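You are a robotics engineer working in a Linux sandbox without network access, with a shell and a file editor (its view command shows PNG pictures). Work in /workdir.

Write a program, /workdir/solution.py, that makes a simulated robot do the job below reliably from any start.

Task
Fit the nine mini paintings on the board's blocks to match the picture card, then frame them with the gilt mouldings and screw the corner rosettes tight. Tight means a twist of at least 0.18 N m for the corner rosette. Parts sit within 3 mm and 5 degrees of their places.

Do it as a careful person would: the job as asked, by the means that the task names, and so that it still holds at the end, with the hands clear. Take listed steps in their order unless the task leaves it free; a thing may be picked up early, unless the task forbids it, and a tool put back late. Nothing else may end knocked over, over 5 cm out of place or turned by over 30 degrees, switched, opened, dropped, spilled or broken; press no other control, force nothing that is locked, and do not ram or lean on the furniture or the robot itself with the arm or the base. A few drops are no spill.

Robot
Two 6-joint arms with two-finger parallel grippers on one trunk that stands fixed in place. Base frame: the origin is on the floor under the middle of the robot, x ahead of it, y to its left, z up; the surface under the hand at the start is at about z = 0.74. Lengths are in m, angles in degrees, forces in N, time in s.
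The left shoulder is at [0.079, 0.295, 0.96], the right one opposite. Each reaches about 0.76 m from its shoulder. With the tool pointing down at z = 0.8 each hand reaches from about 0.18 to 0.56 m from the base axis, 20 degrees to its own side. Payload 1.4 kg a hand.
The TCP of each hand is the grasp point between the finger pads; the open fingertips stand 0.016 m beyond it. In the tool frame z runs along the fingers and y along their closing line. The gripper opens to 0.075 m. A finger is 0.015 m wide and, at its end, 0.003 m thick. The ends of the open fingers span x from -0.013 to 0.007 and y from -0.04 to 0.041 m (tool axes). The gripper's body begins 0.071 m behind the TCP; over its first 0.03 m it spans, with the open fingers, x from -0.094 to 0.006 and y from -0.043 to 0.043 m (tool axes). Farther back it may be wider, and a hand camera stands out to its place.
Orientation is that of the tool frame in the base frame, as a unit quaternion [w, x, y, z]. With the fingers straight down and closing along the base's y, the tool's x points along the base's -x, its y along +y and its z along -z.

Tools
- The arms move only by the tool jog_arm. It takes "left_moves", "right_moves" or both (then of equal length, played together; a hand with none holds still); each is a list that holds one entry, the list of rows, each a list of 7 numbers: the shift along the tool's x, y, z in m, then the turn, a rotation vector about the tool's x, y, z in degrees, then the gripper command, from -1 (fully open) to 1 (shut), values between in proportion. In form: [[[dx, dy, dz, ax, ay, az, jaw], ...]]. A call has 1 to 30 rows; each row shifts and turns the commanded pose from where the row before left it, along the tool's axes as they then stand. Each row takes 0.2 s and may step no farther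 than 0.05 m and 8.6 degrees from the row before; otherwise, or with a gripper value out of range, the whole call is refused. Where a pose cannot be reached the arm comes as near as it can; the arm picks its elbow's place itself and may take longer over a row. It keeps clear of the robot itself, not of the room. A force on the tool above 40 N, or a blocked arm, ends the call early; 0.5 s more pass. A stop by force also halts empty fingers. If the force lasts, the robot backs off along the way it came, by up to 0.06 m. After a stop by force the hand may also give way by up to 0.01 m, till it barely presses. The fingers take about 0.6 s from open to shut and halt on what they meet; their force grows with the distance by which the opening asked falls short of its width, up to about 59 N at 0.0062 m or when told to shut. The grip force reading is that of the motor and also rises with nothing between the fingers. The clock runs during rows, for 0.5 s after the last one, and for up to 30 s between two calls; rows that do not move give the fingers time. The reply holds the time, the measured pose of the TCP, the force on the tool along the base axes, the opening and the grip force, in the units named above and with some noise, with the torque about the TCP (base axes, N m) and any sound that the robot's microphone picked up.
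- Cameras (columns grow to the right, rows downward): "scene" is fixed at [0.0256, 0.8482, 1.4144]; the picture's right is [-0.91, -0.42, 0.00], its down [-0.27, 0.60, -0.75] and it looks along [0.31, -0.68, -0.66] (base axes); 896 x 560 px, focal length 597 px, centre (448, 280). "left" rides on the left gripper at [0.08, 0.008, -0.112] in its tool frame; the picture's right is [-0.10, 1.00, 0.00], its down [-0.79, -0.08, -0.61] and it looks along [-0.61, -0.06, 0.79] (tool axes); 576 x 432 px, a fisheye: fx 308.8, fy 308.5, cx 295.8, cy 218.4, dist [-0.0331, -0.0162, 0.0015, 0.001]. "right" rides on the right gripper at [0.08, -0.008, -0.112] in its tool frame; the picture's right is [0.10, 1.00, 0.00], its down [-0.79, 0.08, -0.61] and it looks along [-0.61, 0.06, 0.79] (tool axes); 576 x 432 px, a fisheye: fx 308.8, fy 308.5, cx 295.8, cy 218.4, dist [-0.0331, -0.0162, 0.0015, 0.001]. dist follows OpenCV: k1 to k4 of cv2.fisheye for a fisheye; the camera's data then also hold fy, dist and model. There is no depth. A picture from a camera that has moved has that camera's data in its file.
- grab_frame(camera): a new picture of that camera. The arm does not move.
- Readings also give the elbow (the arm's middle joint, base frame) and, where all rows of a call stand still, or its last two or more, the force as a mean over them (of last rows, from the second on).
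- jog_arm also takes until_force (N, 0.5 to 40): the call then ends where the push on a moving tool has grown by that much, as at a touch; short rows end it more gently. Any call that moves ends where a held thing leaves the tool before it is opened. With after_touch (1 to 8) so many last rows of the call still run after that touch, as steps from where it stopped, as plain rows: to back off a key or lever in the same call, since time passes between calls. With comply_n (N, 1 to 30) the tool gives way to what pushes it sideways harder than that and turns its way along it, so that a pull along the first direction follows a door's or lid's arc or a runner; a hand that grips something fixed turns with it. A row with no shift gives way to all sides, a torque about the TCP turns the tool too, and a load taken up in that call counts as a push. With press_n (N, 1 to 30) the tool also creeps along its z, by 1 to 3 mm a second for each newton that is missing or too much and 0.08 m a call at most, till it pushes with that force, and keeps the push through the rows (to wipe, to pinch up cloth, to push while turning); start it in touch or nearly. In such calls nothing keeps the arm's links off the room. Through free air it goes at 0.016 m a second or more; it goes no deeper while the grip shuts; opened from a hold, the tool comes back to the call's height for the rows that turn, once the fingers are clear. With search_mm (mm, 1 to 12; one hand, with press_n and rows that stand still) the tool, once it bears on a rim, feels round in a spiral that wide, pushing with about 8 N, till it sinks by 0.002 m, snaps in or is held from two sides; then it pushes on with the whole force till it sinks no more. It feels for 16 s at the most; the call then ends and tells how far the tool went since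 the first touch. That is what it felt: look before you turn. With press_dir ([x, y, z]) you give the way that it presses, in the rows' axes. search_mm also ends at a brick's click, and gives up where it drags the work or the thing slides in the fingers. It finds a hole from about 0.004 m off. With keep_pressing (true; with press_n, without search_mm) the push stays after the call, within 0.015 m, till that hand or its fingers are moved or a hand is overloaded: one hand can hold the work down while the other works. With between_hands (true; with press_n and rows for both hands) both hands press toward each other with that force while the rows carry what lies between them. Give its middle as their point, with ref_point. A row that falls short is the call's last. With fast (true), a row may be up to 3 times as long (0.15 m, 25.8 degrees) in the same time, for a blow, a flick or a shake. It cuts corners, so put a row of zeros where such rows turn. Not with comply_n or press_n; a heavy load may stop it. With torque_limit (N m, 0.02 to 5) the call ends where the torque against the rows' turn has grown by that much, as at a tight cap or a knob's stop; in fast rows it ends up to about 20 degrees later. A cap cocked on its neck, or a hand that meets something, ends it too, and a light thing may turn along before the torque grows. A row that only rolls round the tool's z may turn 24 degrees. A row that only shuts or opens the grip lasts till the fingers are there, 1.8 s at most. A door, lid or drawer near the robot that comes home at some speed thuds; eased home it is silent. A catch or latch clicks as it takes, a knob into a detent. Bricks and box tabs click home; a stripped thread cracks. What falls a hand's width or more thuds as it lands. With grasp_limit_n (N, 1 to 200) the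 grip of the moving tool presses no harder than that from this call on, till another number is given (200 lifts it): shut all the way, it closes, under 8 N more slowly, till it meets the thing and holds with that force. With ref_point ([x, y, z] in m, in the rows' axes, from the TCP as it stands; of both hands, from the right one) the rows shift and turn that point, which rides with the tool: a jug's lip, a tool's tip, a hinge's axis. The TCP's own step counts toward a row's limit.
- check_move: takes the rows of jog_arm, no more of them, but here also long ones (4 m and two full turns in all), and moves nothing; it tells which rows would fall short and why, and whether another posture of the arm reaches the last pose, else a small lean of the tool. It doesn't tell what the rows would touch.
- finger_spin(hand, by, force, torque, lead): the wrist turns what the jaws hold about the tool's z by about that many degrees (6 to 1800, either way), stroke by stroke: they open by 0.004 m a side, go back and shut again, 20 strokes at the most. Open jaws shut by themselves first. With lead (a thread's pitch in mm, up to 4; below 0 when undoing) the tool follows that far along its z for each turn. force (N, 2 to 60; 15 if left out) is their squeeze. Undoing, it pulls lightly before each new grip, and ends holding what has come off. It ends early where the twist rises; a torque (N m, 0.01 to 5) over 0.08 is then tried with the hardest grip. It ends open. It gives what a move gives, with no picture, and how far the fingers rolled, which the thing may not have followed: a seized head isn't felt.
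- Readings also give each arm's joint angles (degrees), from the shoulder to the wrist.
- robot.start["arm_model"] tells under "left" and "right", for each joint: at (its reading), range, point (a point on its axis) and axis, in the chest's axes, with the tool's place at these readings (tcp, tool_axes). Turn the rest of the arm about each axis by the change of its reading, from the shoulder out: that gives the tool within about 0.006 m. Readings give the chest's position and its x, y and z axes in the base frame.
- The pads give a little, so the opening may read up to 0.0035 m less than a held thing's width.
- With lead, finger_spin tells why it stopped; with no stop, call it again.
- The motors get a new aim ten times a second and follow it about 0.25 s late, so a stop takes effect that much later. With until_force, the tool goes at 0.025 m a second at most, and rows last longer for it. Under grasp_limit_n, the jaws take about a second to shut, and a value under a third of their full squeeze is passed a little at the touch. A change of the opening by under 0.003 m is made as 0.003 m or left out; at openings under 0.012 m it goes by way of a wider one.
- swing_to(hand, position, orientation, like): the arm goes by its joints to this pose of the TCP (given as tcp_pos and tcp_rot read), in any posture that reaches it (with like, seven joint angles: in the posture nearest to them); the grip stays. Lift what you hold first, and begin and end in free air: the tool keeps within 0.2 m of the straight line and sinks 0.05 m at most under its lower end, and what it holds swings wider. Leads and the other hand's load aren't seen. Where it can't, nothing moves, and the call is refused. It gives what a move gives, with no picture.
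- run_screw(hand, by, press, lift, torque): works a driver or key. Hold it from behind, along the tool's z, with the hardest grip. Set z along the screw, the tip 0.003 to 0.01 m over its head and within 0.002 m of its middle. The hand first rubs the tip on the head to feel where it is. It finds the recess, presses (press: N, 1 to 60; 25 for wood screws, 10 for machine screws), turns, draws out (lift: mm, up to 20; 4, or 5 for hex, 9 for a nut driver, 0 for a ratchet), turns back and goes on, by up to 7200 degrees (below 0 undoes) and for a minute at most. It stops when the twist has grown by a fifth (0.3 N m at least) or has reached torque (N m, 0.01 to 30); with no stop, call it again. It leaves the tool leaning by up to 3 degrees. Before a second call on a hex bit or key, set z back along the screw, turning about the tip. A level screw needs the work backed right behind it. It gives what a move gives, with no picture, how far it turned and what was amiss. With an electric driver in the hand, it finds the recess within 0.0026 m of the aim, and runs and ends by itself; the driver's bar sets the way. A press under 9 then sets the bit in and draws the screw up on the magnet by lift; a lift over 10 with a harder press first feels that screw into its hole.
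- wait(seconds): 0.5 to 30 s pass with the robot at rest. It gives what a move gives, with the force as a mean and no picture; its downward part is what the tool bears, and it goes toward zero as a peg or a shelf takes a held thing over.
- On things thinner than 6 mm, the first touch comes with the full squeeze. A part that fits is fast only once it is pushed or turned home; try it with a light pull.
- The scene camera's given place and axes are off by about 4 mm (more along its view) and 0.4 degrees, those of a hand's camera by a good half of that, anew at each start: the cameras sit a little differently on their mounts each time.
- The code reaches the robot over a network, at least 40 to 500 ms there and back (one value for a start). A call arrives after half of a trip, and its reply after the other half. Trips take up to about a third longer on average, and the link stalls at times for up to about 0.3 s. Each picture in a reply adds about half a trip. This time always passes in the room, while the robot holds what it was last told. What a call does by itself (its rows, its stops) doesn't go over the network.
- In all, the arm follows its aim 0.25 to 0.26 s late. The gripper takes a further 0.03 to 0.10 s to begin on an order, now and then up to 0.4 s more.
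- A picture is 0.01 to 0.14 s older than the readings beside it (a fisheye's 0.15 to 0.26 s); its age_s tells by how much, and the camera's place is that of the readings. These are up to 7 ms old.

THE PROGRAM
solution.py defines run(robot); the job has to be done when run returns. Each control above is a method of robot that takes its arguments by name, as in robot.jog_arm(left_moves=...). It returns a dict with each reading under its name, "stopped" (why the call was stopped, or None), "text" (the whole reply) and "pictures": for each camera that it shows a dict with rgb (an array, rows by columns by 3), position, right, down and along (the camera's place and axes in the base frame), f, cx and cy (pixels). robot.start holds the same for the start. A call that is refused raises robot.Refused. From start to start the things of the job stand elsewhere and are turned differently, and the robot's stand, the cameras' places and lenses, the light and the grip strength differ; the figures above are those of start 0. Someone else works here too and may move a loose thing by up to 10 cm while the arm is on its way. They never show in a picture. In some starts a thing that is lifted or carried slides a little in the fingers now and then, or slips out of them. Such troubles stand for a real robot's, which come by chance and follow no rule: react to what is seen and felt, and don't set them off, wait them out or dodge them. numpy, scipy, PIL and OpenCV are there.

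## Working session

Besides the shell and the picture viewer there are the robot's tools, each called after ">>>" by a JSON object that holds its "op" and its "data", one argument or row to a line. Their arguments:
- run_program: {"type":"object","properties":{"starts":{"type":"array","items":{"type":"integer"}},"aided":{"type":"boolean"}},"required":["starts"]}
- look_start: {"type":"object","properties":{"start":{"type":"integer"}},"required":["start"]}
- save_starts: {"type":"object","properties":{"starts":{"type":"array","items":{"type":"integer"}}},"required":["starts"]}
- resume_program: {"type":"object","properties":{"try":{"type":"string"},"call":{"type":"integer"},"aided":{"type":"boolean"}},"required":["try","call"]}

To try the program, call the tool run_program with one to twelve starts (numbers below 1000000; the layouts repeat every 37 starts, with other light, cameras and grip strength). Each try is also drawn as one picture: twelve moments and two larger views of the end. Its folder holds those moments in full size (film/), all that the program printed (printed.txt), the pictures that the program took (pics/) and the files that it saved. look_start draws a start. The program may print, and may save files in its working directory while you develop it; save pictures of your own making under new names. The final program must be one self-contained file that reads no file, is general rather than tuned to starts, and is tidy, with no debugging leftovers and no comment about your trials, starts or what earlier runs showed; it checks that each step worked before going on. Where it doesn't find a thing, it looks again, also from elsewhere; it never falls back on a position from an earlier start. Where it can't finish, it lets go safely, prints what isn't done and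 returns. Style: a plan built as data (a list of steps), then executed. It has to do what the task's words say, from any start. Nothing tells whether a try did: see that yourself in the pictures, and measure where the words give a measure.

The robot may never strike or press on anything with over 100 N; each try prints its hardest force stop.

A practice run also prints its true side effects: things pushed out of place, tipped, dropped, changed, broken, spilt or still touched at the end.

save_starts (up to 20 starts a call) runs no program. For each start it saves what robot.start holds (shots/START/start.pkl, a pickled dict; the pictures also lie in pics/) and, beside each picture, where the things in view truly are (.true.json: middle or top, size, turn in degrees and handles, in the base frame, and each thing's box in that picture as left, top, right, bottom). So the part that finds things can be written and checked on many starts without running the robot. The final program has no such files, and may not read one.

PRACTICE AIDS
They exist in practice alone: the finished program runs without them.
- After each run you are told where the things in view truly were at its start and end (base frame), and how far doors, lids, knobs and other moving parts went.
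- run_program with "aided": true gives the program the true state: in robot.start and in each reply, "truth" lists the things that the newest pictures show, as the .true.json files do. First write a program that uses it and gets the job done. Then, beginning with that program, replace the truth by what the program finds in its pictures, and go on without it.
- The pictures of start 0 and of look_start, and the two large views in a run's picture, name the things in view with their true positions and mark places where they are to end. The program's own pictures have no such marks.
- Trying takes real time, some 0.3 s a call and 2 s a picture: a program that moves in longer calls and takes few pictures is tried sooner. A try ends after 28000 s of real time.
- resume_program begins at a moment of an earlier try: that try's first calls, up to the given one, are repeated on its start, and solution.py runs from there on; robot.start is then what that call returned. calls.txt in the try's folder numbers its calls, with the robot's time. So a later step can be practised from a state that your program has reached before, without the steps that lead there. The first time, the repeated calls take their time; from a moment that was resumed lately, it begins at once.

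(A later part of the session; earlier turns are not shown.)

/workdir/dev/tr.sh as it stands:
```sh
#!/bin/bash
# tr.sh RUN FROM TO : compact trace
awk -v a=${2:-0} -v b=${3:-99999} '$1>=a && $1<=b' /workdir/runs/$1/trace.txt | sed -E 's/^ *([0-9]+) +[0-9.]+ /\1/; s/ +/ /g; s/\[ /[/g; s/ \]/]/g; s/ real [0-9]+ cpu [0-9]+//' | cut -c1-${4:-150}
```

```bash
cd /workdir; cat src/d_vision.py
```

```text
# --------------------------------------------------------------------------------------- vision

OPPONENT = np.array([(0.2, 0.2, 0.2), (0.7, 0, -0.7), (-0.6, 1.2, -0.6)], np.float32).T


@dataclass
class Fit:
    """A pose found in a picture, its covariance, and the number and share of edges that bear it out."""
    pose: np.ndarray
    covariance: np.ndarray
    count: int
    support: float


class View:
    """One picture of a hand camera, with the arm's state at that moment."""

    def __init__(self, arm, picture):
        self.arm, self.joints, self.lens = arm, arm.joints.copy(), picture
        self.rgb = cv2.GaussianBlur(picture["rgb"].astype(np.float32), (0, 0), 0.6)
        rows, columns = np.indices(self.rgb.shape[:2])
        self.clear = (np.hypot((columns - picture["cx"]) / picture["f"], (rows - picture["cy"]) / picture["fy"]) < 0.93
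                      ).astype(np.uint8)
        for points in (finger_points(arm.gap, 1), finger_points(arm.gap, -1), palm_points(arm.gap)):
            self.clear = self.without([apply(self.hand, points)])

    @property
    def hand(self):
        return self.arm.hand_at(self.joints)

    @property
    def camera(self):
        return self.hand @ self.arm.mount()

    def pixels(self, points):
        x, y, z = np.moveaxis(apply(inv(self.camera), points), -1, 0)
        off_axis = np.hypot(x, y) + 1e-12
        angle = np.minimum(np.arctan2(off_axis, z), 1.4)
        scale = angle * np.polyval([*self.lens["dist"][::-1], 1], angle ** 2) / off_axis
        return np.stack([self.lens["f"] * x * scale + self.lens["cx"], self.lens["fy"] * y * scale + self.lens["cy"]], -1)

    def without(self, bodies):
        """The mask of usable pixels, less those that the hulls of these sets of points cover."""
        clear = self.clear.copy()
        for points in bodies:
            corners = points[cv2.convexHull(self.pixels(points).astype(np.float32), returnPoints=False)[:, 0]]
            border = np.linspace(corners, np.roll(corners, -1, 0), 8, axis=1).reshape(-1, 3)
            border = np.round(self.pixels(border)).astype(np.int32)
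            cv2.polylines(cv2.fillPoly(clear, [border], 0), [border], True, 0, 5)
        return clear

    def shows(self, points, hands=None):
        """Whether these points are in plain sight, or would be with the hand in other poses."""
        pixels = self.pixels(points if hands is None else apply(self.hand @ inv(hands), points))
        return sample(self.clear, pixels.reshape(-1, len(points), 2)).reshape(pixels.shape[:-1]) > 0

    def steepness(self, pose):
        """The sine of the angle at which the camera looks down on a place."""
        return unit(place_of(self.camera) - place_of(pose))[2]

    def flatten(self, plane, half, grain, clear=None):
        """The picture as it falls on a plane (columns along its x, rows along its y), and where it is usable."""
        steps = [np.arange(-round(h / grain), round(h / grain) + 1) * grain for h in np.broadcast_to(half, 2)]
        x, y = np.meshgrid(*steps)
        pixels = self.pixels(apply(plane, np.stack([x, y, 0 * x], -1)))
        return sample(self.rgb, pixels), sample(self.clear if clear is None else clear, pixels).astype(np.float32)


def sample(image, pixels):
    return cv2.remap(image, pixels.astype(np.float32), None, cv2.INTER_LINEAR)


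def contrasts(rgb, usable, width):
    """Local colour contrast: it hardly depends on exposure, colour cast or shade."""
    def mean(sigma):
        return cv2.GaussianBlur(logs, (0, 0), sigma) / (cv2.GaussianBlur(usable, (0, 0), sigma)[..., None] + 1e-4)
    logs = np.log(rgb + 8) @ OPPONENT * usable[..., None]
    contrast = 5 * (mean(0.6) - mean(width))
    return contrast / np.sqrt(1 + (contrast ** 2).sum(-1, keepdims=True)) * usable[..., None]


class Pattern:
    """What a thing looks like from above, for finding it roughly anywhere on a plane."""

    def __init__(self, shape, grain, width):
        self.outline, self.grain, self.width = shape[0].outline, grain, width
        self.reach = int(norm(shape[0].outline, axis=1).max() / grain + 2 * width)
        size = 8 * self.reach + 1
        rgb, self.footprint = np.full((size, size, 3), shape[0].ground or BLUE, np.float32), np.zeros((size, size), np.float32)
        for prism in shape:
            corners = np.round(prism.outline / grain * 4).astype(np.int32) + 4 * self.reach
            cv2.fillPoly(self.footprint, [corners], 1)
            if prism.ground:
                cv2.fillPoly(rgb, [corners], prism.colour)
            else:
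                warp = cv2.getAffineTransform(np.float32(box(0.5, None, 0.5, 0.5)[:3] * (len(prism.colour) - 1)), np.float32(corners[:3]))
                cv2.warpAffine(prism.colour, warp, (size, size), rgb, borderMode=cv2.BORDER_TRANSPARENT)
        rgb = cv2.GaussianBlur(rgb, (0, 0), 1.5)[::4, ::4]
        self.footprint = cv2.dilate(self.footprint[::4, ::4], np.ones((2 * int(width) + 1,) * 2))
        self.contrasts = contrasts(rgb, np.ones_like(self.footprint), width) * self.footprint[..., None]

    def turned(self, yaw):
        warp = cv2.getRotationMatrix2D((self.reach, self.reach), -yaw / DEG, 1)
        return [cv2.warpAffine(layer, warp, self.footprint.shape) for layer in (self.contrasts, self.footprint)]


def search(view, patterns, plane, half, yaws, most=1, clear=None):
    """The best matches of each pattern on a plane: (score up to 1, pattern's index, pose on the plane)."""
    grain, reach = patterns[0].grain, patterns[0].reach
    seen = contrasts(*view.flatten(plane, np.add(half, reach * grain), grain, clear), patterns[0].width)
    scores = np.zeros((len(patterns), len(yaws), seen.shape[0] - 2 * reach, seen.shape[1] - 2 * reach), np.float32)
    for k, yaw in enumerate(yaws):
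        turned = [pattern.turned(yaw) for pattern in patterns]
        energy = cv2.matchTemplate((seen ** 2).sum(-1), turned[0][1], cv2.TM_CCORR)
        for index, (wanted, _) in enumerate(turned):
            scores[index, k] = 2 * cv2.matchTemplate(seen, wanted, cv2.TM_CCORR) / (energy + (wanted ** 2).sum())
    matches = []
    for index, score in enumerate(scores):
        best = score.max(0)
        for _ in range(most):
            row, column = np.unravel_index(best.argmax(), best.shape)
            x, y = (np.array([column, row]) - np.array(best.shape[::-1]) // 2) * grain
            pose = upright(x, y, 0, yaws[score[:, row, column].argmax()])
            matches.append((float(best[row, column]), index, plane @ pose))
            taken = 1.8 * patterns[index].outline @ pose[:2, :2].T / grain + (column, row)
            cv2.fillPoly(best, [np.round(taken).astype(np.int32)], -1)
    return sorted(matches, key=lambda match: -match[0])


def visible_edges(shape, eye):
    """Edge points that an eye sees, their outward directions and the colour steps across them (0: any)."""
    edges = []
    for index, prism in enumerate(shape):
        points, outward, sides = prism.rim
        bottoms, tops, dark = (np.broadcast_to(value, len(prism.outline))[sides] for value in (prism.bottom, prism.top, prism.dark_sides))
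        facing = ((eye[:2] - points) * outward[:, :2]).sum(1) > 0
        steps, shown = 0 * outward, sides >= 0
        if prism.ground:
            change = np.log(np.broadcast_to(np.add(prism.ground, 8), (len(prism.outline), 3))[sides] / np.add(prism.colour, 8))
            steps, shown = change - 0.7 * change.mean(1, keepdims=True), change.any(1)
            steps /= (steps * change).sum(1, keepdims=True) + 1e-9
        for heights, chosen in ((np.where(facing, bottoms, tops), shown), (tops, shown & facing & dark)):
            edges.append(np.c_[points, heights, outward, steps, [index] * len(points)][chosen])
    edges = np.vstack(edges)
    for index, prism in enumerate(shape):
        below = np.flatnonzero((edges[:, 2] < np.min(prism.top) - 0.5 * MM) & (edges[:, 9] != index) & np.less(prism.bottom, prism.top).all())
        points = edges[below, :3]
        through = points + (eye - points) * ((np.min(prism.top) - points[:, 2:]) / (eye[2] - points[:, 2:]))
        edges = np.delete(edges, below[prism.covers(np.linspace(points, through, 4)[1:, :, :2], 1.5 * MM).any(0)], 0)
    return np.split(edges[:, :9], 3, axis=1)


class Probes:
    """The picture along short lines across the edges of a shape at a supposed pose."""

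    def __init__(self, view, shape, pose, clear, length):
        points, outward, steps = visible_edges(shape, apply(inv(pose), place_of(view.camera)))
        pixels = view.pixels(apply(pose, points))
        along, out = (view.pixels(apply(pose, points + 1e-4 * way)) - pixels for way in (np.cross((0, 0, 1), outward), outward))
        across = unit(along[:, ::-1] * (1, -1))
        across *= np.sign((across * out).sum(1))[:, None]
        self.tolerance = np.hypot(1, 0.5 * MM * (across * out).sum(1) / 1e-4)
        self.offsets = np.arange(-length, length + 0.25, 0.5)
        lines = pixels[:, None] + across[:, None] * np.arange(-length - 2, length + 2.25, 0.5)[:, None]
        colours, usable = sample(view.rgb, lines) + 8, sample(clear, lines)
        usable = usable[:, 2:-6] * usable[:, 6:-2]
        self.slopes = np.stack([((view.pixels(apply(pose @ motion(1e-6 * way), points)) - pixels) * across).sum(1) / 1e-6
                                for way in np.eye(6)], 1)
        change = np.log(colours[:, 8:] / colours[:, :-8])
        signed = steps.any(1)[:, None]
        strength = np.where(signed, 2 * (change * steps[:, None]).sum(-1), 5 * norm(change @ OPPONENT, axis=-1) - 0.2)
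        self.strength = np.tanh(np.maximum(strength, 0)) * usable
        self.rise = colours[:, 6:-2] - colours[:, 2:-6]
        self.weights = np.where(signed[..., None], steps[:, None], change @ OPPONENT @ OPPONENT.T) / (colours[:, 8:] + colours[:, :-8])
        self.usable = usable[:, len(self.offsets) // 2] > 0

    def score(self, steps):
        """How well the edges would agree with the picture after each of these small motions."""
        index = np.clip(np.round(2 * (steps @ self.slopes.T - self.offsets[0])), 0, len(self.offsets) - 1).astype(int)
        return self.strength[np.arange(len(self.slopes)), index].sum(1)

    def nearest(self, window):
        """The offset of the edge nearest to each line's middle, in pixels, and its strength."""
        lines = np.arange(len(self.slopes))
        peak = (self.strength * np.exp(-(self.offsets / window) ** 2 / 2)).argmax(1)
        rise = np.maximum((self.rise * self.weights[lines, peak][:, None]).sum(-1), 0) ** 2
        offset = self.offsets[peak]
        for _ in range(4):
            near = rise * np.exp(-((self.offsets - offset[:, None]) / 1.5) ** 2 / 2) + 1e-12
            offset = near @ self.offsets / near.sum(1)
        return offset, self.strength[lines, peak] * self.usable


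def fit(view, shape, guess, spread, clear=None):
    """Fits the edges of a lying shape to a picture. Spread says how far off the guess may be:
    sideways, in height (which moves a thing along the line of sight), in lean and in yaw."""
    basis = np.diag(np.array(spread)[[0, 0, 1, 2, 2, 3]])
    sight = unit(apply(inv(guess), place_of(view.camera)))
    basis[:3, 2] = sight / max(sight[2], 0.5) * spread[1]
    return fit_within(view, shape, guess, basis, view.clear if clear is None else clear)


def fit_held(view, shape, load, slide, sink, swing):
    """Fits a shape that the fingers hold: it may have slid and sunk between them, and swung about their closing line."""
    pitch = np.arctan2(load[0, 2], load[2, 2])
    heading = np.round(yaw_of(turn(Y, -pitch) @ load) / QUARTER) * QUARTER
    load = shift(load[0, 3], 0, load[2, 3]) @ turn(Y, pitch) @ turn(Z, heading)
    pinch = inv(load) @ shift(z=PINCH)
    axes = pinch[:3, :3]
    basis = np.block([[axes, np.cross(place_of(pinch), axes.T).T], [0 * axes, axes]])
    return fit_within(view, shape, view.hand @ load, basis * (slide, 0.4 * MM, sink, 0.4 * DEG, swing, 0.4 * DEG), view.clear)


def fit_within(view, shape, guess, basis, clear):
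    """Fits a shape's edges to a picture; the basis holds the likely errors of the guess as its columns."""
    prior = inv(basis @ basis.T)
    probes, step = Probes(view, shape, guess, clear, 20), np.zeros(6)
    if probes.usable.sum() < 8:
        return Fit(guess, inv(prior), 0, 0.0)
    draws = np.vstack([np.random.default_rng(0).normal(size=(400, 6)), np.kron(np.linspace(-2, 2, 16)[:, None], np.eye(6))])
    for scale in (1, 1, 0.6, 0.4, 0.25, 0.15):
        steps = np.vstack([step, step + scale * draws @ basis.T])
        step = steps[(probes.score(steps) - 0.01 * probes.usable.sum() * ((steps @ prior) * steps).sum(1)).argmax()]
        draws = np.roll(draws, 1, axis=1)
    pose = guess @ motion(step)
    for window in (4, 3, 2, 1.5, 1.5, 1.5):
        probes = Probes(view, shape, pose, clear, 8)
        offset, strength = probes.nearest(window)
        drift, step = step_of(inv(guess) @ pose), np.zeros(6)
        for _ in range(3):
            weights = strength ** 2 / (1 + ((offset - probes.slopes @ step) / (0.4 * window)) ** 2) ** 2
            covariance = inv(probes.slopes.T * weights @ probes.slopes + prior)
            step = covariance @ (probes.slopes.T * weights @ offset - prior @ drift)
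        pose = pose @ motion(step)
    count = int(((abs(offset - probes.slopes @ step) < probes.tolerance) & (strength > 0.4)).sum())
    return Fit(pose, covariance, count, count / max(probes.usable.sum(), 1))


def likeness(view, pose, arts):
    """How like each artwork (rows) a painting's face is, turned by each number of quarters (columns)."""
    def features(rgb):
        logs = cv2.GaussianBlur(np.log(rgb[3:-3, 3:-3] + 8) @ OPPONENT, (0, 0), 1.2)[seen]
        return unit((logs - logs.mean(0)).ravel())
    face, usable = view.flatten(pose @ shift(z=0.012), 0.025, 0.05 / (len(arts[0]) - 1))
    seen = usable[3:-3, 3:-3] > 0
    if seen.mean() < 0.6:
        return np.zeros((len(arts), 4))
    return np.array([[features(np.rot90(art, -quarters)) for quarters in range(4)] for art in arts]) @ features(face)
```

```bash
cd /workdir; bash dev/tr.sh 048_start35 570 690 150; cd dev; python rv.py 048_start35 584,590,604,660 2 1.3
```

```text
570 lower [1.3 0.3 0.5 -0. -0.3 0.1] True
572 grasp gap 0.023
574 see_load [51.4 -16.1] p10.2 s0.91
575 ! jog_arm [('stopped', 'stopped in row 8 (right hand): the held thing left the tool; the commanded pose is now the measured one')]
576 SETBACK Setback('stopped in row 8 (right hand): the held thing left the tool; the commanded pose is now the measured one')
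576 ===== recover
582 ===== find lost parts
582 find moulding
588 ===== clear the board
588 take right moulding 15 from (0.338 -0.125 0.747 h-11 t10) to (0.384 -0.218 0.747 h21 t10) final e5.6
590 sight moulding FAIL [-0.1 -11.7 2.3 0.1 0.1 -1.6] n75 s0.41
590 SETBACK Setback('the moulding is not where it was')
590 ===== recover
596 ===== find lost parts
596 find moulding
602 sight moulding OK [1.6 -4.2 -1.5 1.1 0. 0.7] n173 s0.99
602 ===== clear the board
602 take right moulding 15 from (0.334 -0.122 0.747 h-11 t10) to (0.317 -0.185 0.747 h-12 t10) final e5.6
604 sight moulding FAIL [2.9 -9.9 2.6 0.2 0.2 -1.7] n89 s0.48
604 SETBACK Setback('the moulding is not where it was')
604 ===== recover
610 ===== find lost parts
610 find moulding
616 ===== clear the board
616 take right moulding 15 from (0.335 -0.123 0.747 h-11 t10) to (0.354 -0.181 0.747 h-4 t10) final e5.6
618 sight moulding FAIL [4.6 -11. 1.8 0.2 0.2 -1.6] n86 s0.46
618 SETBACK Setback('the moulding is not where it was')
618 ===== recover
624 ===== find lost parts
624 find moulding
630 sight moulding OK [0.1 -1. -0. 0.3 -0.2 0.2] n171 s0.98
630 ===== clear the board
630 take right moulding 15 from (0.336 -0.123 0.747 h-11 t10) to (0.378 -0.194 0.747 h-4 t10) final e5.6
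632 sight moulding FAIL [5.6 -10.3 2.2 0.2 0.2 -1.5] n85 s0.46
632 SETBACK Setback('the moulding is not where it was')
632 ===== recover
638 ===== find lost parts
638 find moulding
644 sight moulding OK [0.6 0.5 -0. 0.2 -0.1 0.1] n171 s0.98
644 ===== clear the board
644 take right moulding 15 from (0.336 -0.122 0.747 h-11 t10) to (0.316 -0.181 0.747 h-12 t10) final e5.6
646 sight moulding FAIL [5.3 -9.9 2.7 0.2 0.2 -1.5] n76 s0.41
646 SETBACK Setback('the moulding is not where it was')
646 ===== recover
652 ===== find lost parts
652 find moulding
658 ===== clear the board
658 take right moulding 15 from (0.334 -0.122 0.747 h-11 t10) to (0.392 -0.182 0.747 h-12 t10) final e5.6
660 sight moulding FAIL [7. -9.4 4. 0.1 0.3 -1.4] n89 s0.48
660 SETBACK Setback('the moulding is not where it was')
660 ===== recover
666 ===== find lost parts
666 find moulding
672 sight moulding OK [-0.3 -0.1 0.1 0.2 -0.1 0.1] n172 s0.99
672 ===== clear the board
672 take right moulding 15 from (0.382 -0.125 0.756 h-11 t10) to (0.429 -0.180 0.747 h7 t10) final e1.6
674 sight moulding OK [-3.8 -4. -0.4 0.5 0.1 -1.1] n105 s0.72
679 sight moulding OK [0.6 -0.5 0.2 -0. 0.4 0.] n104 s0.74
683 lower [-1.2 -0.3 0.6 -0.1 0.1 -0.1] True
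685 grasp gap 0.0234
687 see_load -
687 lay_down (0.428 -0.180 0.740 h-173 t0)
689 see_load [-1. -3.7] p12.0 s0.91
```

View /workdir/tmp/a.png

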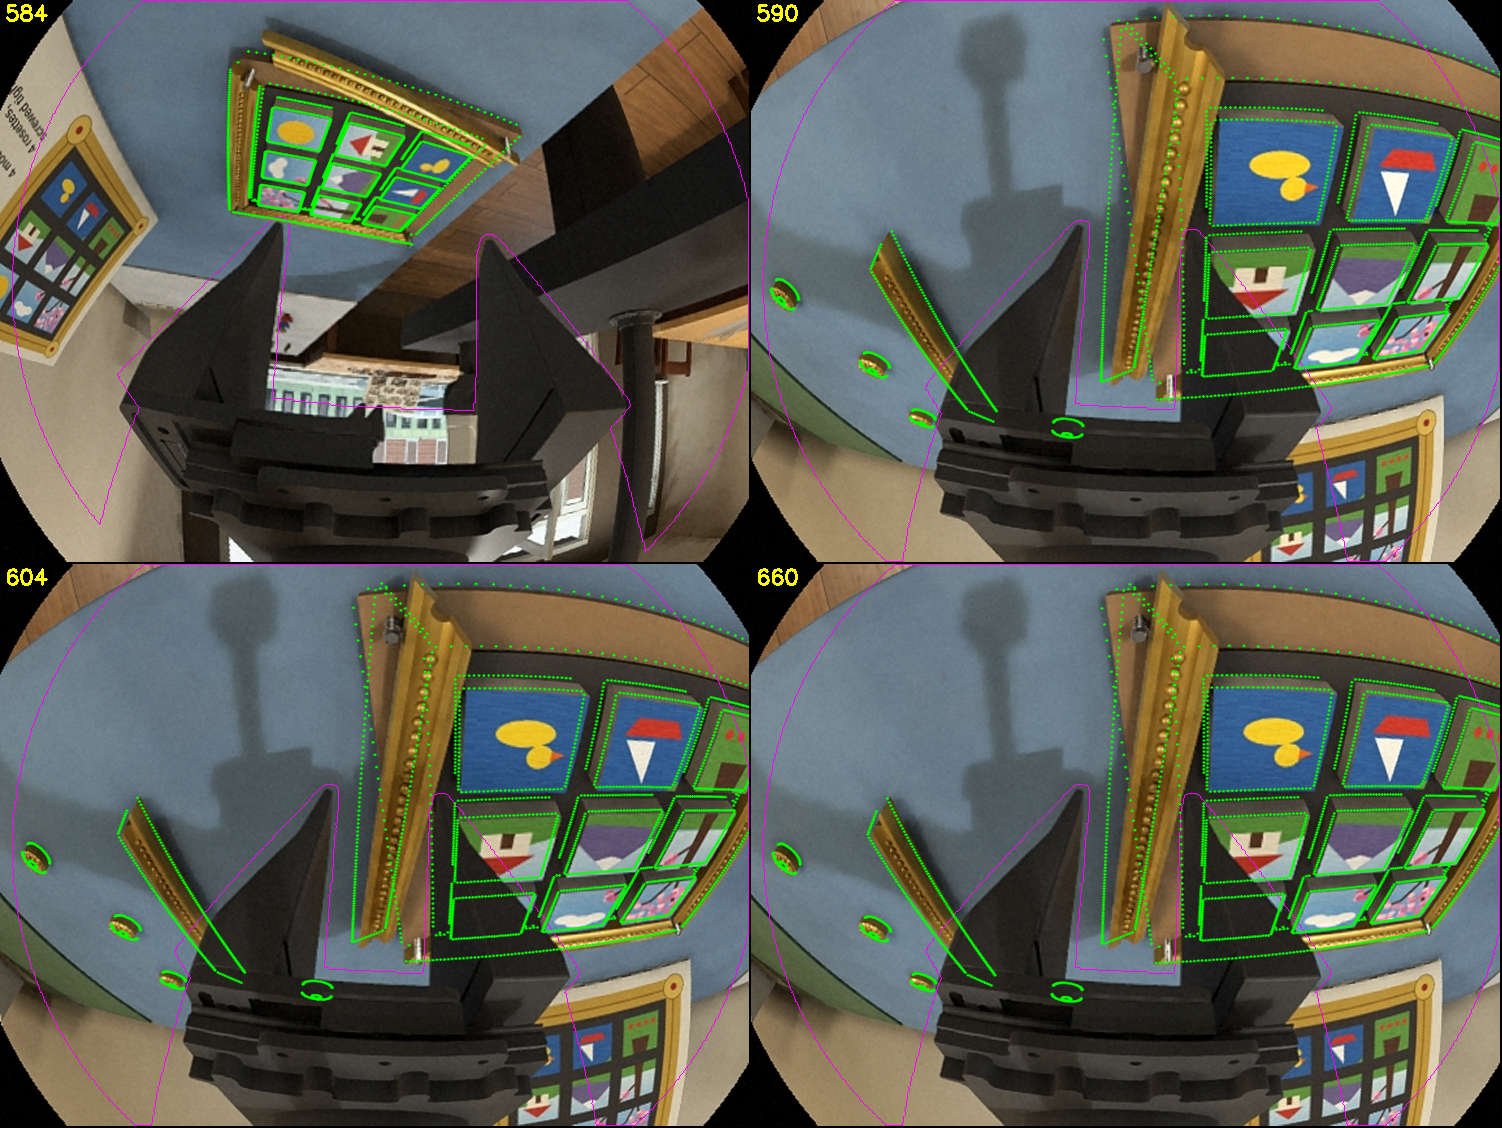

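```bash
cd /workdir; bash dev/tr.sh 048_start43 280 420 150 | head -70; ls runs/048_start43/views | sort -n | awk -F. '$1>285 && $1<360' | tr '\n' ' '
```

```text
280 see_work [0.6 1.7 16. 0.3 -0.3 0.1] B [401.9 25. -0.7] n256 s0.94 F [-1.5 0.8 0.1] L [-0.2 -0.6] p19.9 s0.99
286 see_work [0.3 0. 12.6 -0.2 -0.1 -0.1] B [402.4 24.4 -0.7] n259 s0.94 F [0.6 -0.4 0.8] L [-0.2 -0.5] p19.8 s0.84
286 steer
288 see_work [1.5 1.9 8.9 0.3 -0.2 0.3] B [402. 24.8 -0.7] n257 s0.94 F [-0.3 1.8 3.9] L [-0.1 -0.7] p19.8 s0.96
290 see_work [1.7 1.9 9.1 0.8 -0.6 0.1] B [401.9 24.8 -0.7] n256 s0.94 F [1.5 -0.7 2.6] L [-0.1 -0.7] p19.8 s0.93
292 see_work [1.8 1.9 9.2 1.2 -1. -0.1] B [401.7 25. -0.8] n255 s0.93 F [0. 0.1 1.3] L [0. -0.8] p19.7 s0.89
294 see_work [1.8 1.5 9.3 1.5 -1.4 -0.] B [401.5 25.4 -0.8] n260 s0.95 F [-0.6 -0.3 1.3] L [0. -0.9] p19.7 s0.84
296 see_work [-0.6 -0.4 3.8 1.5 -1.1 -0.4] B [402. 25.6 -0.7] n275 s0.95 F [0. -1.4 -1.1] L [0.2 -1.3] p19.8 s1.00
298 see_work [-0.5 -0.5 3.2 1.5 -1.2 -0.4] B [402. 25.6 -0.7] n273 s0.93 F [0.3 -2.2 -0.7] L [0.2 -1.4] p19.9 s1.00
303 see_work [-6.6 -1.3 16.4 -0.5 -2. 0.2] B [402.5 24.8 -0.7] n274 s0.94 F [0.9 -1. -0.5] L [-1.9 5.] p17.6 s0.90
309 see_work [-0.7 -0.2 15.6 -0. -1.2 -0.] B [402.1 24.3 -0.7] n248 s0.94 F [0.5 -1.1 0.2] L [-2. 6.4] p16.3 s0.88
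315 see_work [-3.1 0.8 18.6 -0.1 -1. 0.2] B [402.2 24.5 -0.7] n245 s0.93 F [1.3 -0.9 0.5] L [-4. 11.6] p15.2 s0.90
315 steer
318 see_work [-2.7 0.4 19.4 -0. -0.9 0.3] B [402.5 24.2 -0.8] n248 s0.95 F [-1.8 1.5 7.3] L [-4.1 12.6] p14.3 s0.89
321 see_work [-2.5 0.1 20.6 0.3 -0.5 0.3] B [402.2 23.4 -0.8] n249 s0.95 F [-1.9 1.2 6.8] L [-4.4 14.2] p13.2 s0.89
324 see_work [-1.4 0.1 20.4 -0. 1.1 0.5] B [403.2 22.5 -0.8] n244 s0.95 F [-2.3 2.1 6.8] L -
327 see_work [-0.8 0.1 20.2 -0. 1.5 0.8] B [403.8 21.9 -0.8] n248 s0.96 F [-2.1 2.7 8.1] L -
330 see_work [-0.4 0. 20.1 0.2 1.8 0.7] B [404. 21.2 -0.8] n244 s0.95 F [-1.3 1.4 9.3] L -
333 see_work [0.2 -0.5 20. 0.5 1.6 0.5] B [403.2 22.3 -0.8] n243 s0.95 F [0.2 1.1 5.8] L -
339 see_work [-0.5 -0.3 21.6 0.2 0.9 -0.1] B [403.4 23.4 -0.7] n243 s0.95 F [0.5 0.9 2.2] L [-4.8 15.7] p13.3 s0.84
345 see_work [-1.2 -0.2 22.3 0.1 1.1 -0.1] B [403.4 23.4 -0.7] n245 s0.96 F [-0.6 0.3 3.] L [-5.4 16.6] p13.6 s0.88
351 see_work [-1. 0.1 21.6 0.1 1.3 0.4] B [402.5 23. -0.8] n245 s0.96 F [-0.3 0. 11.1] L [-5.4 15.8] p14.7 s0.89
351 steer
354 see_work [-0.4 0.1 20. 0.1 3.1 0.3] B [402. 23. -0.8] n245 s0.96 F [-0.9 -0.1 14.6] L [-5.3 15.6] p17.9 s0.89
357 see_work [2.5 0.2 15.1 0.1 3.7 0.4] B [401. 22.8 -0.9] n240 s0.94 F [-1.3 1. 12.6] L [-3.8 10.1] p22.0 s0.91
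359 see_work [1.9 0.3 17.4 0.2 -3.8 0.4] B [400.7 23.8 -1.] n240 s0.92 F [-0.9 1.7 9.9] L [-3.4 11.7] p19.4 s0.87
361 see_work [2.4 0.4 17.1 0.2 -2.2 0.3] B [401.5 24.4 -0.9] n240 s0.93 F [-0.3 1. 12.6] L -
363 see_work [3.1 0.5 17.9 0.3 -4. 0.2] B [400.9 24.8 -0.9] n236 s0.91 F [-1.5 0.6 13.] L [-2.8 12.4] p18.2 s0.83
366 see_work [-0.2 0.7 20.6 -0.2 -2.7 -0.3] B [401.9 25. -0.8] n233 s0.92 F [-1.7 2. 12.8] L [-5.2 16.3] p18.8 s0.86
366 SETBACK Setback('the painting does not go onto its block')
366 ===== recover
371 see_load [-5.5 17.2] p18.3 s0.86
371 lay_down (0.562 0.254 0.740 h-79 t0)
373 see_load -
376 lower [6.7 1.4 19.5 0.3 -0.6 0.1] False
376 SETBACK Setback('the spot on the table is not free')
376 ===== recover
380 see_load -
380 lay_down (0.534 0.209 0.740 h-99 t0)
382 see_load -
385 lower [6.6 1.6 19. 0.2 -0.1 -0.1] False
385 SETBACK Setback('the spot on the table is not free')
385 ===== recover
389 see_load -
389 lay_down (0.514 0.217 0.740 h-82 t0)
391 see_load -
394 lower [7.2 0.9 18.2 0. -0.6 0.2] False
394 SETBACK Setback('the spot on the table is not free')
394 ===== recover
398 see_load -
398 lay_down (0.509 0.223 0.740 h-84 t0)
400 see_load -
403 lower [6.1 0.4 18.4 -0. -0. 0.2] False
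403 SETBACK Setback('the spot on the table is not free')
403 ===== recover
407 see_load -
407 lay_down (0.531 0.200 0.740 h-85 t0)
409 see_load -
412 lower [5.5 -0.8 18.2 -0.1 0.1 0.1] False
412 SETBACK Setback('the spot on the table is not free')
412 ===== clear the hands
413 ===== clear the hands
413 END pics 111
286.pkl 288.pkl 290.pkl 292.pkl 294.pkl 296.pkl 298.pkl 303.pkl 309.pkl 315.pkl 318.pkl 321.pkl 324.pkl 327.pkl 330.pkl 333.pkl 339.pkl 345.pkl 351.pkl 354.pkl 357.pkl 359.pkl 
```

```bash
cd /workdir/dev; cat rv.py; python rv.py 048_start43 296,298,303,315 2 2.2 130,60,470,330 2>&1 | tail -3
```

```text
"""replay helpers for traced runs"""
import sys; sys.path.insert(0,'/workdir/dev')
from lab import *
load(globals())
import runner
WANT_WP=False
START=pickle.load(open('/workdir/shots/0/start.pkl','rb'))
class Rb: start=START
def calls(d):
    f=open(f'/workdir/runs/{d}/calls.pkl','rb');o=[]
    while True:
        try: o.append(pickle.load(f))
        except EOFError: return o
def fmt(T): return np.round(step_of(T)/([MM]*3+[DEG]*3),1)
def job_at(d,n):
    import os
    ks=sorted(int(f[:-4]) for f in os.listdir(f'/workdir/runs/{d}/ck') if f.endswith('pkl'));k=max([x for x in ks if x<=n] or ks[:1])
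    j=Job(Rb);runner.restore(globals(),j,pickle.load(open(f'/workdir/runs/{d}/ck/{k}.pkl','rb')));return j
def view_at(d,n,j=None):
    j=j or job_at(d,n);r=pickle.load(open(f'/workdir/runs/{d}/views/{n}.pkl','rb'));a=j.arms[r['arm']=='right']
    a.joints,a.gap,a.calibration,a.frame,a.given_mount,a.load=r['joints'],r['gap'],r['cal'],r['frame'],r['mount'],r['load']
    if 'slack' in r: a.slack=r['slack']
    P=runner.places(globals());j.scene.board=r['board']
    for p,(T,pl) in zip(j.scene.parts,r['parts']): p.pose=T;p.place=None if pl is None else next(x for x in P if np.allclose(x,pl))
    a.held=None if r['held'] is None else j.scene.parts[r['held']]
    return j,View(a,dict(r['lens'],rgb=cv2.imdecode(r['png'],1)))
def overlay(v,items=(),S=2,clear=None,crop=None):
    im=cv2.resize(v.lens['rgb'],None,fx=S,fy=S,interpolation=cv2.INTER_CUBIC)
    cs,_=cv2.findContours(cv2.resize(v.clear if clear is None else clear,None,fx=S,fy=S),cv2.RETR_LIST,cv2.CHAIN_APPROX_NONE);cv2.drawContours(im,cs,-1,(255,0,255),1)
    for sh,T in items:
        P=visible_edges(sh,apply(inv(T),place_of(v.camera)))[0]
        for u in (v.pixels(apply(T,P))+.5)*S-.5: cv2.circle(im,tuple(np.round(u*16).astype(int)),12,(0,255,0),-1,cv2.LINE_AA,4)
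    if crop is not None:
        c=np.round(v.pixels(np.array(crop[0]))*S).astype(int);h=int(crop[1]*S);im=cv2.copyMakeBorder(im,h,h,h,h,0);c=np.clip(c,0,[int(576*S),int(432*S)]);im=im[c[1]:c[1]+2*h,c[0]:c[0]+2*h]
    return im
def show(d,ns,cols=2,S=1.3,crop=None):
    ims=[]
    for n in ns:
        j,v=view_at(d,n);it=[(BOARD+j.scene.shape_of(j.scene.fitted()),j.scene.board)]+[(p.shape,p.pose) for p in j.scene.loose() if p.pose is not None]
        if v.arm.held: it.append((v.arm.held.shape,v.hand@v.arm.load))
        im=overlay(v,it,S,crop=crop and (place_of(v.hand),crop));cv2.putText(im,str(n),(5,20),0,.7,(255,255,0),2);ims.append(im)
    sheet(ims,'/workdir/tmp/a.png',cols)
def probe_im(v,shape,T,clear,S=3,win=2.5):
    p=Probes(v,shape,T,clear,8);off,st=p.nearest(win);P,O,_=visible_edges(shape,apply(inv(T),place_of(v.camera)));U=v.pixels(apply(T,P))
    im=cv2.resize(v.lens['rgb'],None,fx=S,fy=S,interpolation=cv2.INTER_CUBIC)
    for u,o,s,ok in zip(U,off,st,p.usable):
        if ok: cv2.circle(im,tuple(np.round(((u+.5)*S-.5)*16).astype(int)),16,(0,255,0) if abs(o)<1 and s>.4 else (255,0,0) if s<=.4 else (0,255,255) if o>0 else (255,0,255),-1,cv2.LINE_AA,4)
    U=U[p.usable];lo=np.maximum((U.min(0)-15)*S,0).astype(int);hi=((U.max(0)+15)*S).astype(int);return im[lo[1]:hi[1],lo[0]:hi[0]]
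if __name__=='__main__':
    a=sys.argv;show(a[1],[int(x) for x in a[2].split(',')],int(a[3]) if len(a)>3 else 2,float(a[4]) if len(a)>4 else 1.3,int(a[5]) if len(a)>5 else None)
    a=sys.argv;show(a[1],[int(x) for x in a[2].split(',')],int(a[3]) if len(a)>3 else 2,float(a[4]) if len(a)>4 else 1.3,int(a[5]) if len(a)>5 else None)
                                                                                                                         ~~~^^^^^^
ValueError: invalid literal for int() with base 10: '130,60,470,330'
```

View /workdir/tmp/a.png

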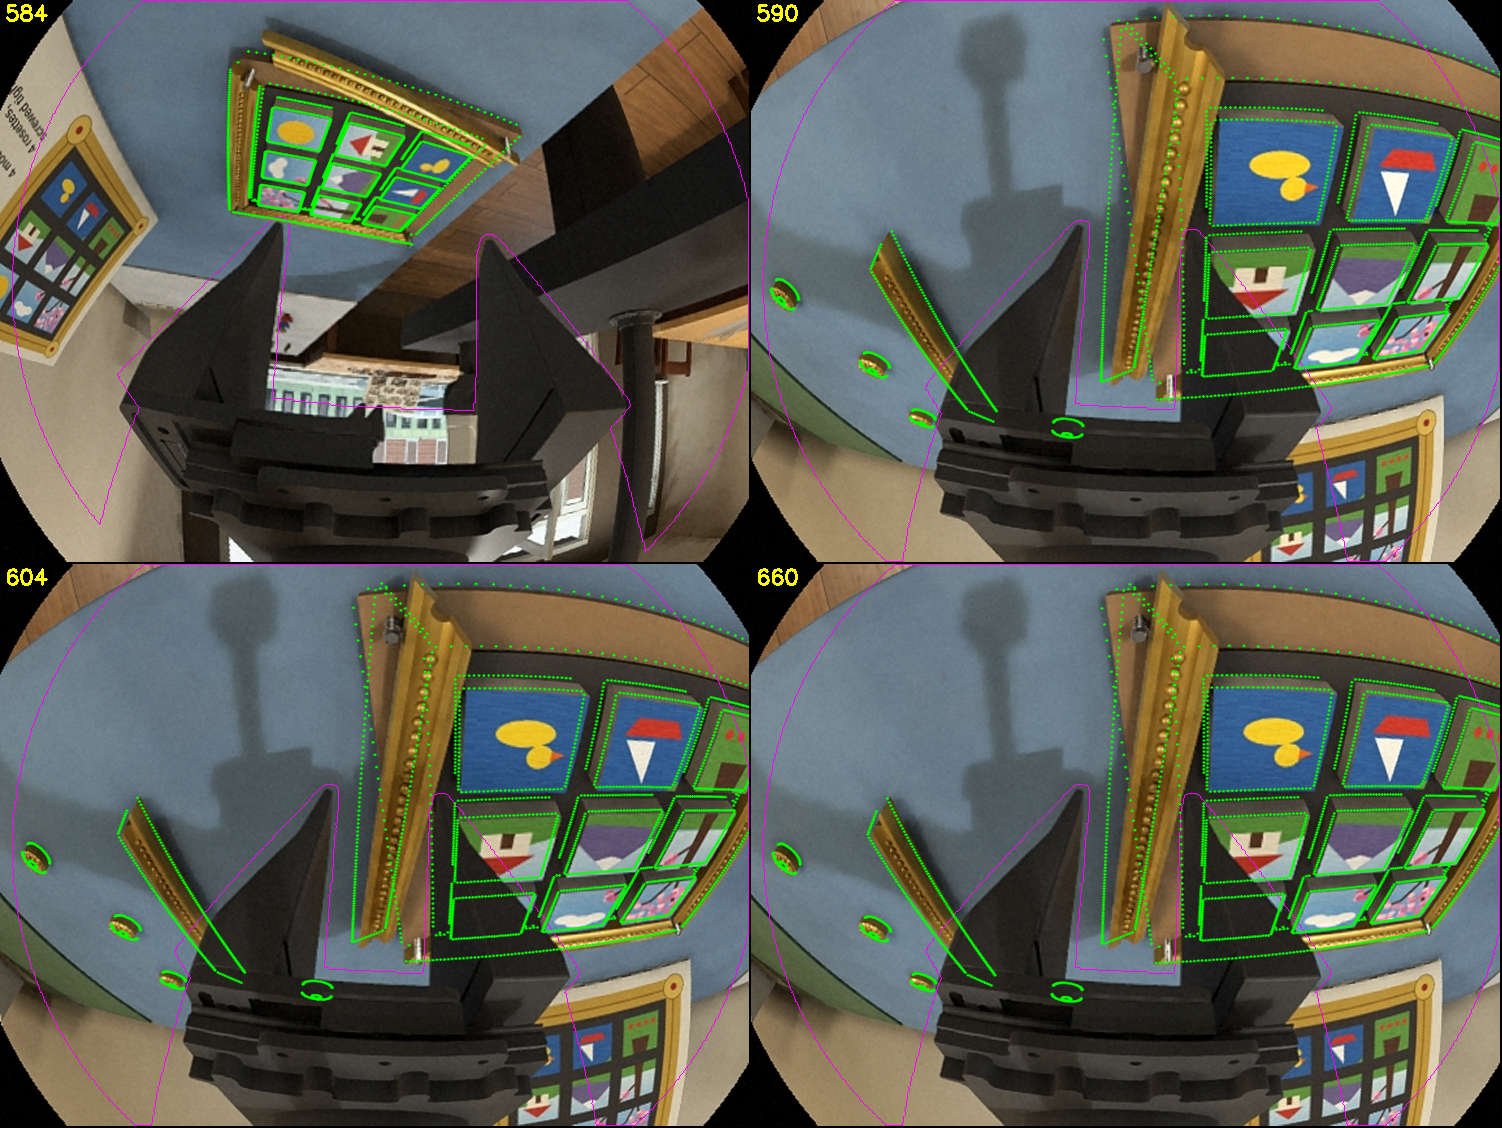

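```bash
cd /workdir/dev; python rv.py 048_start43 298,303,315,324 2 2.6 130 2>&1 | tail -3
```

```text
(no output)
```

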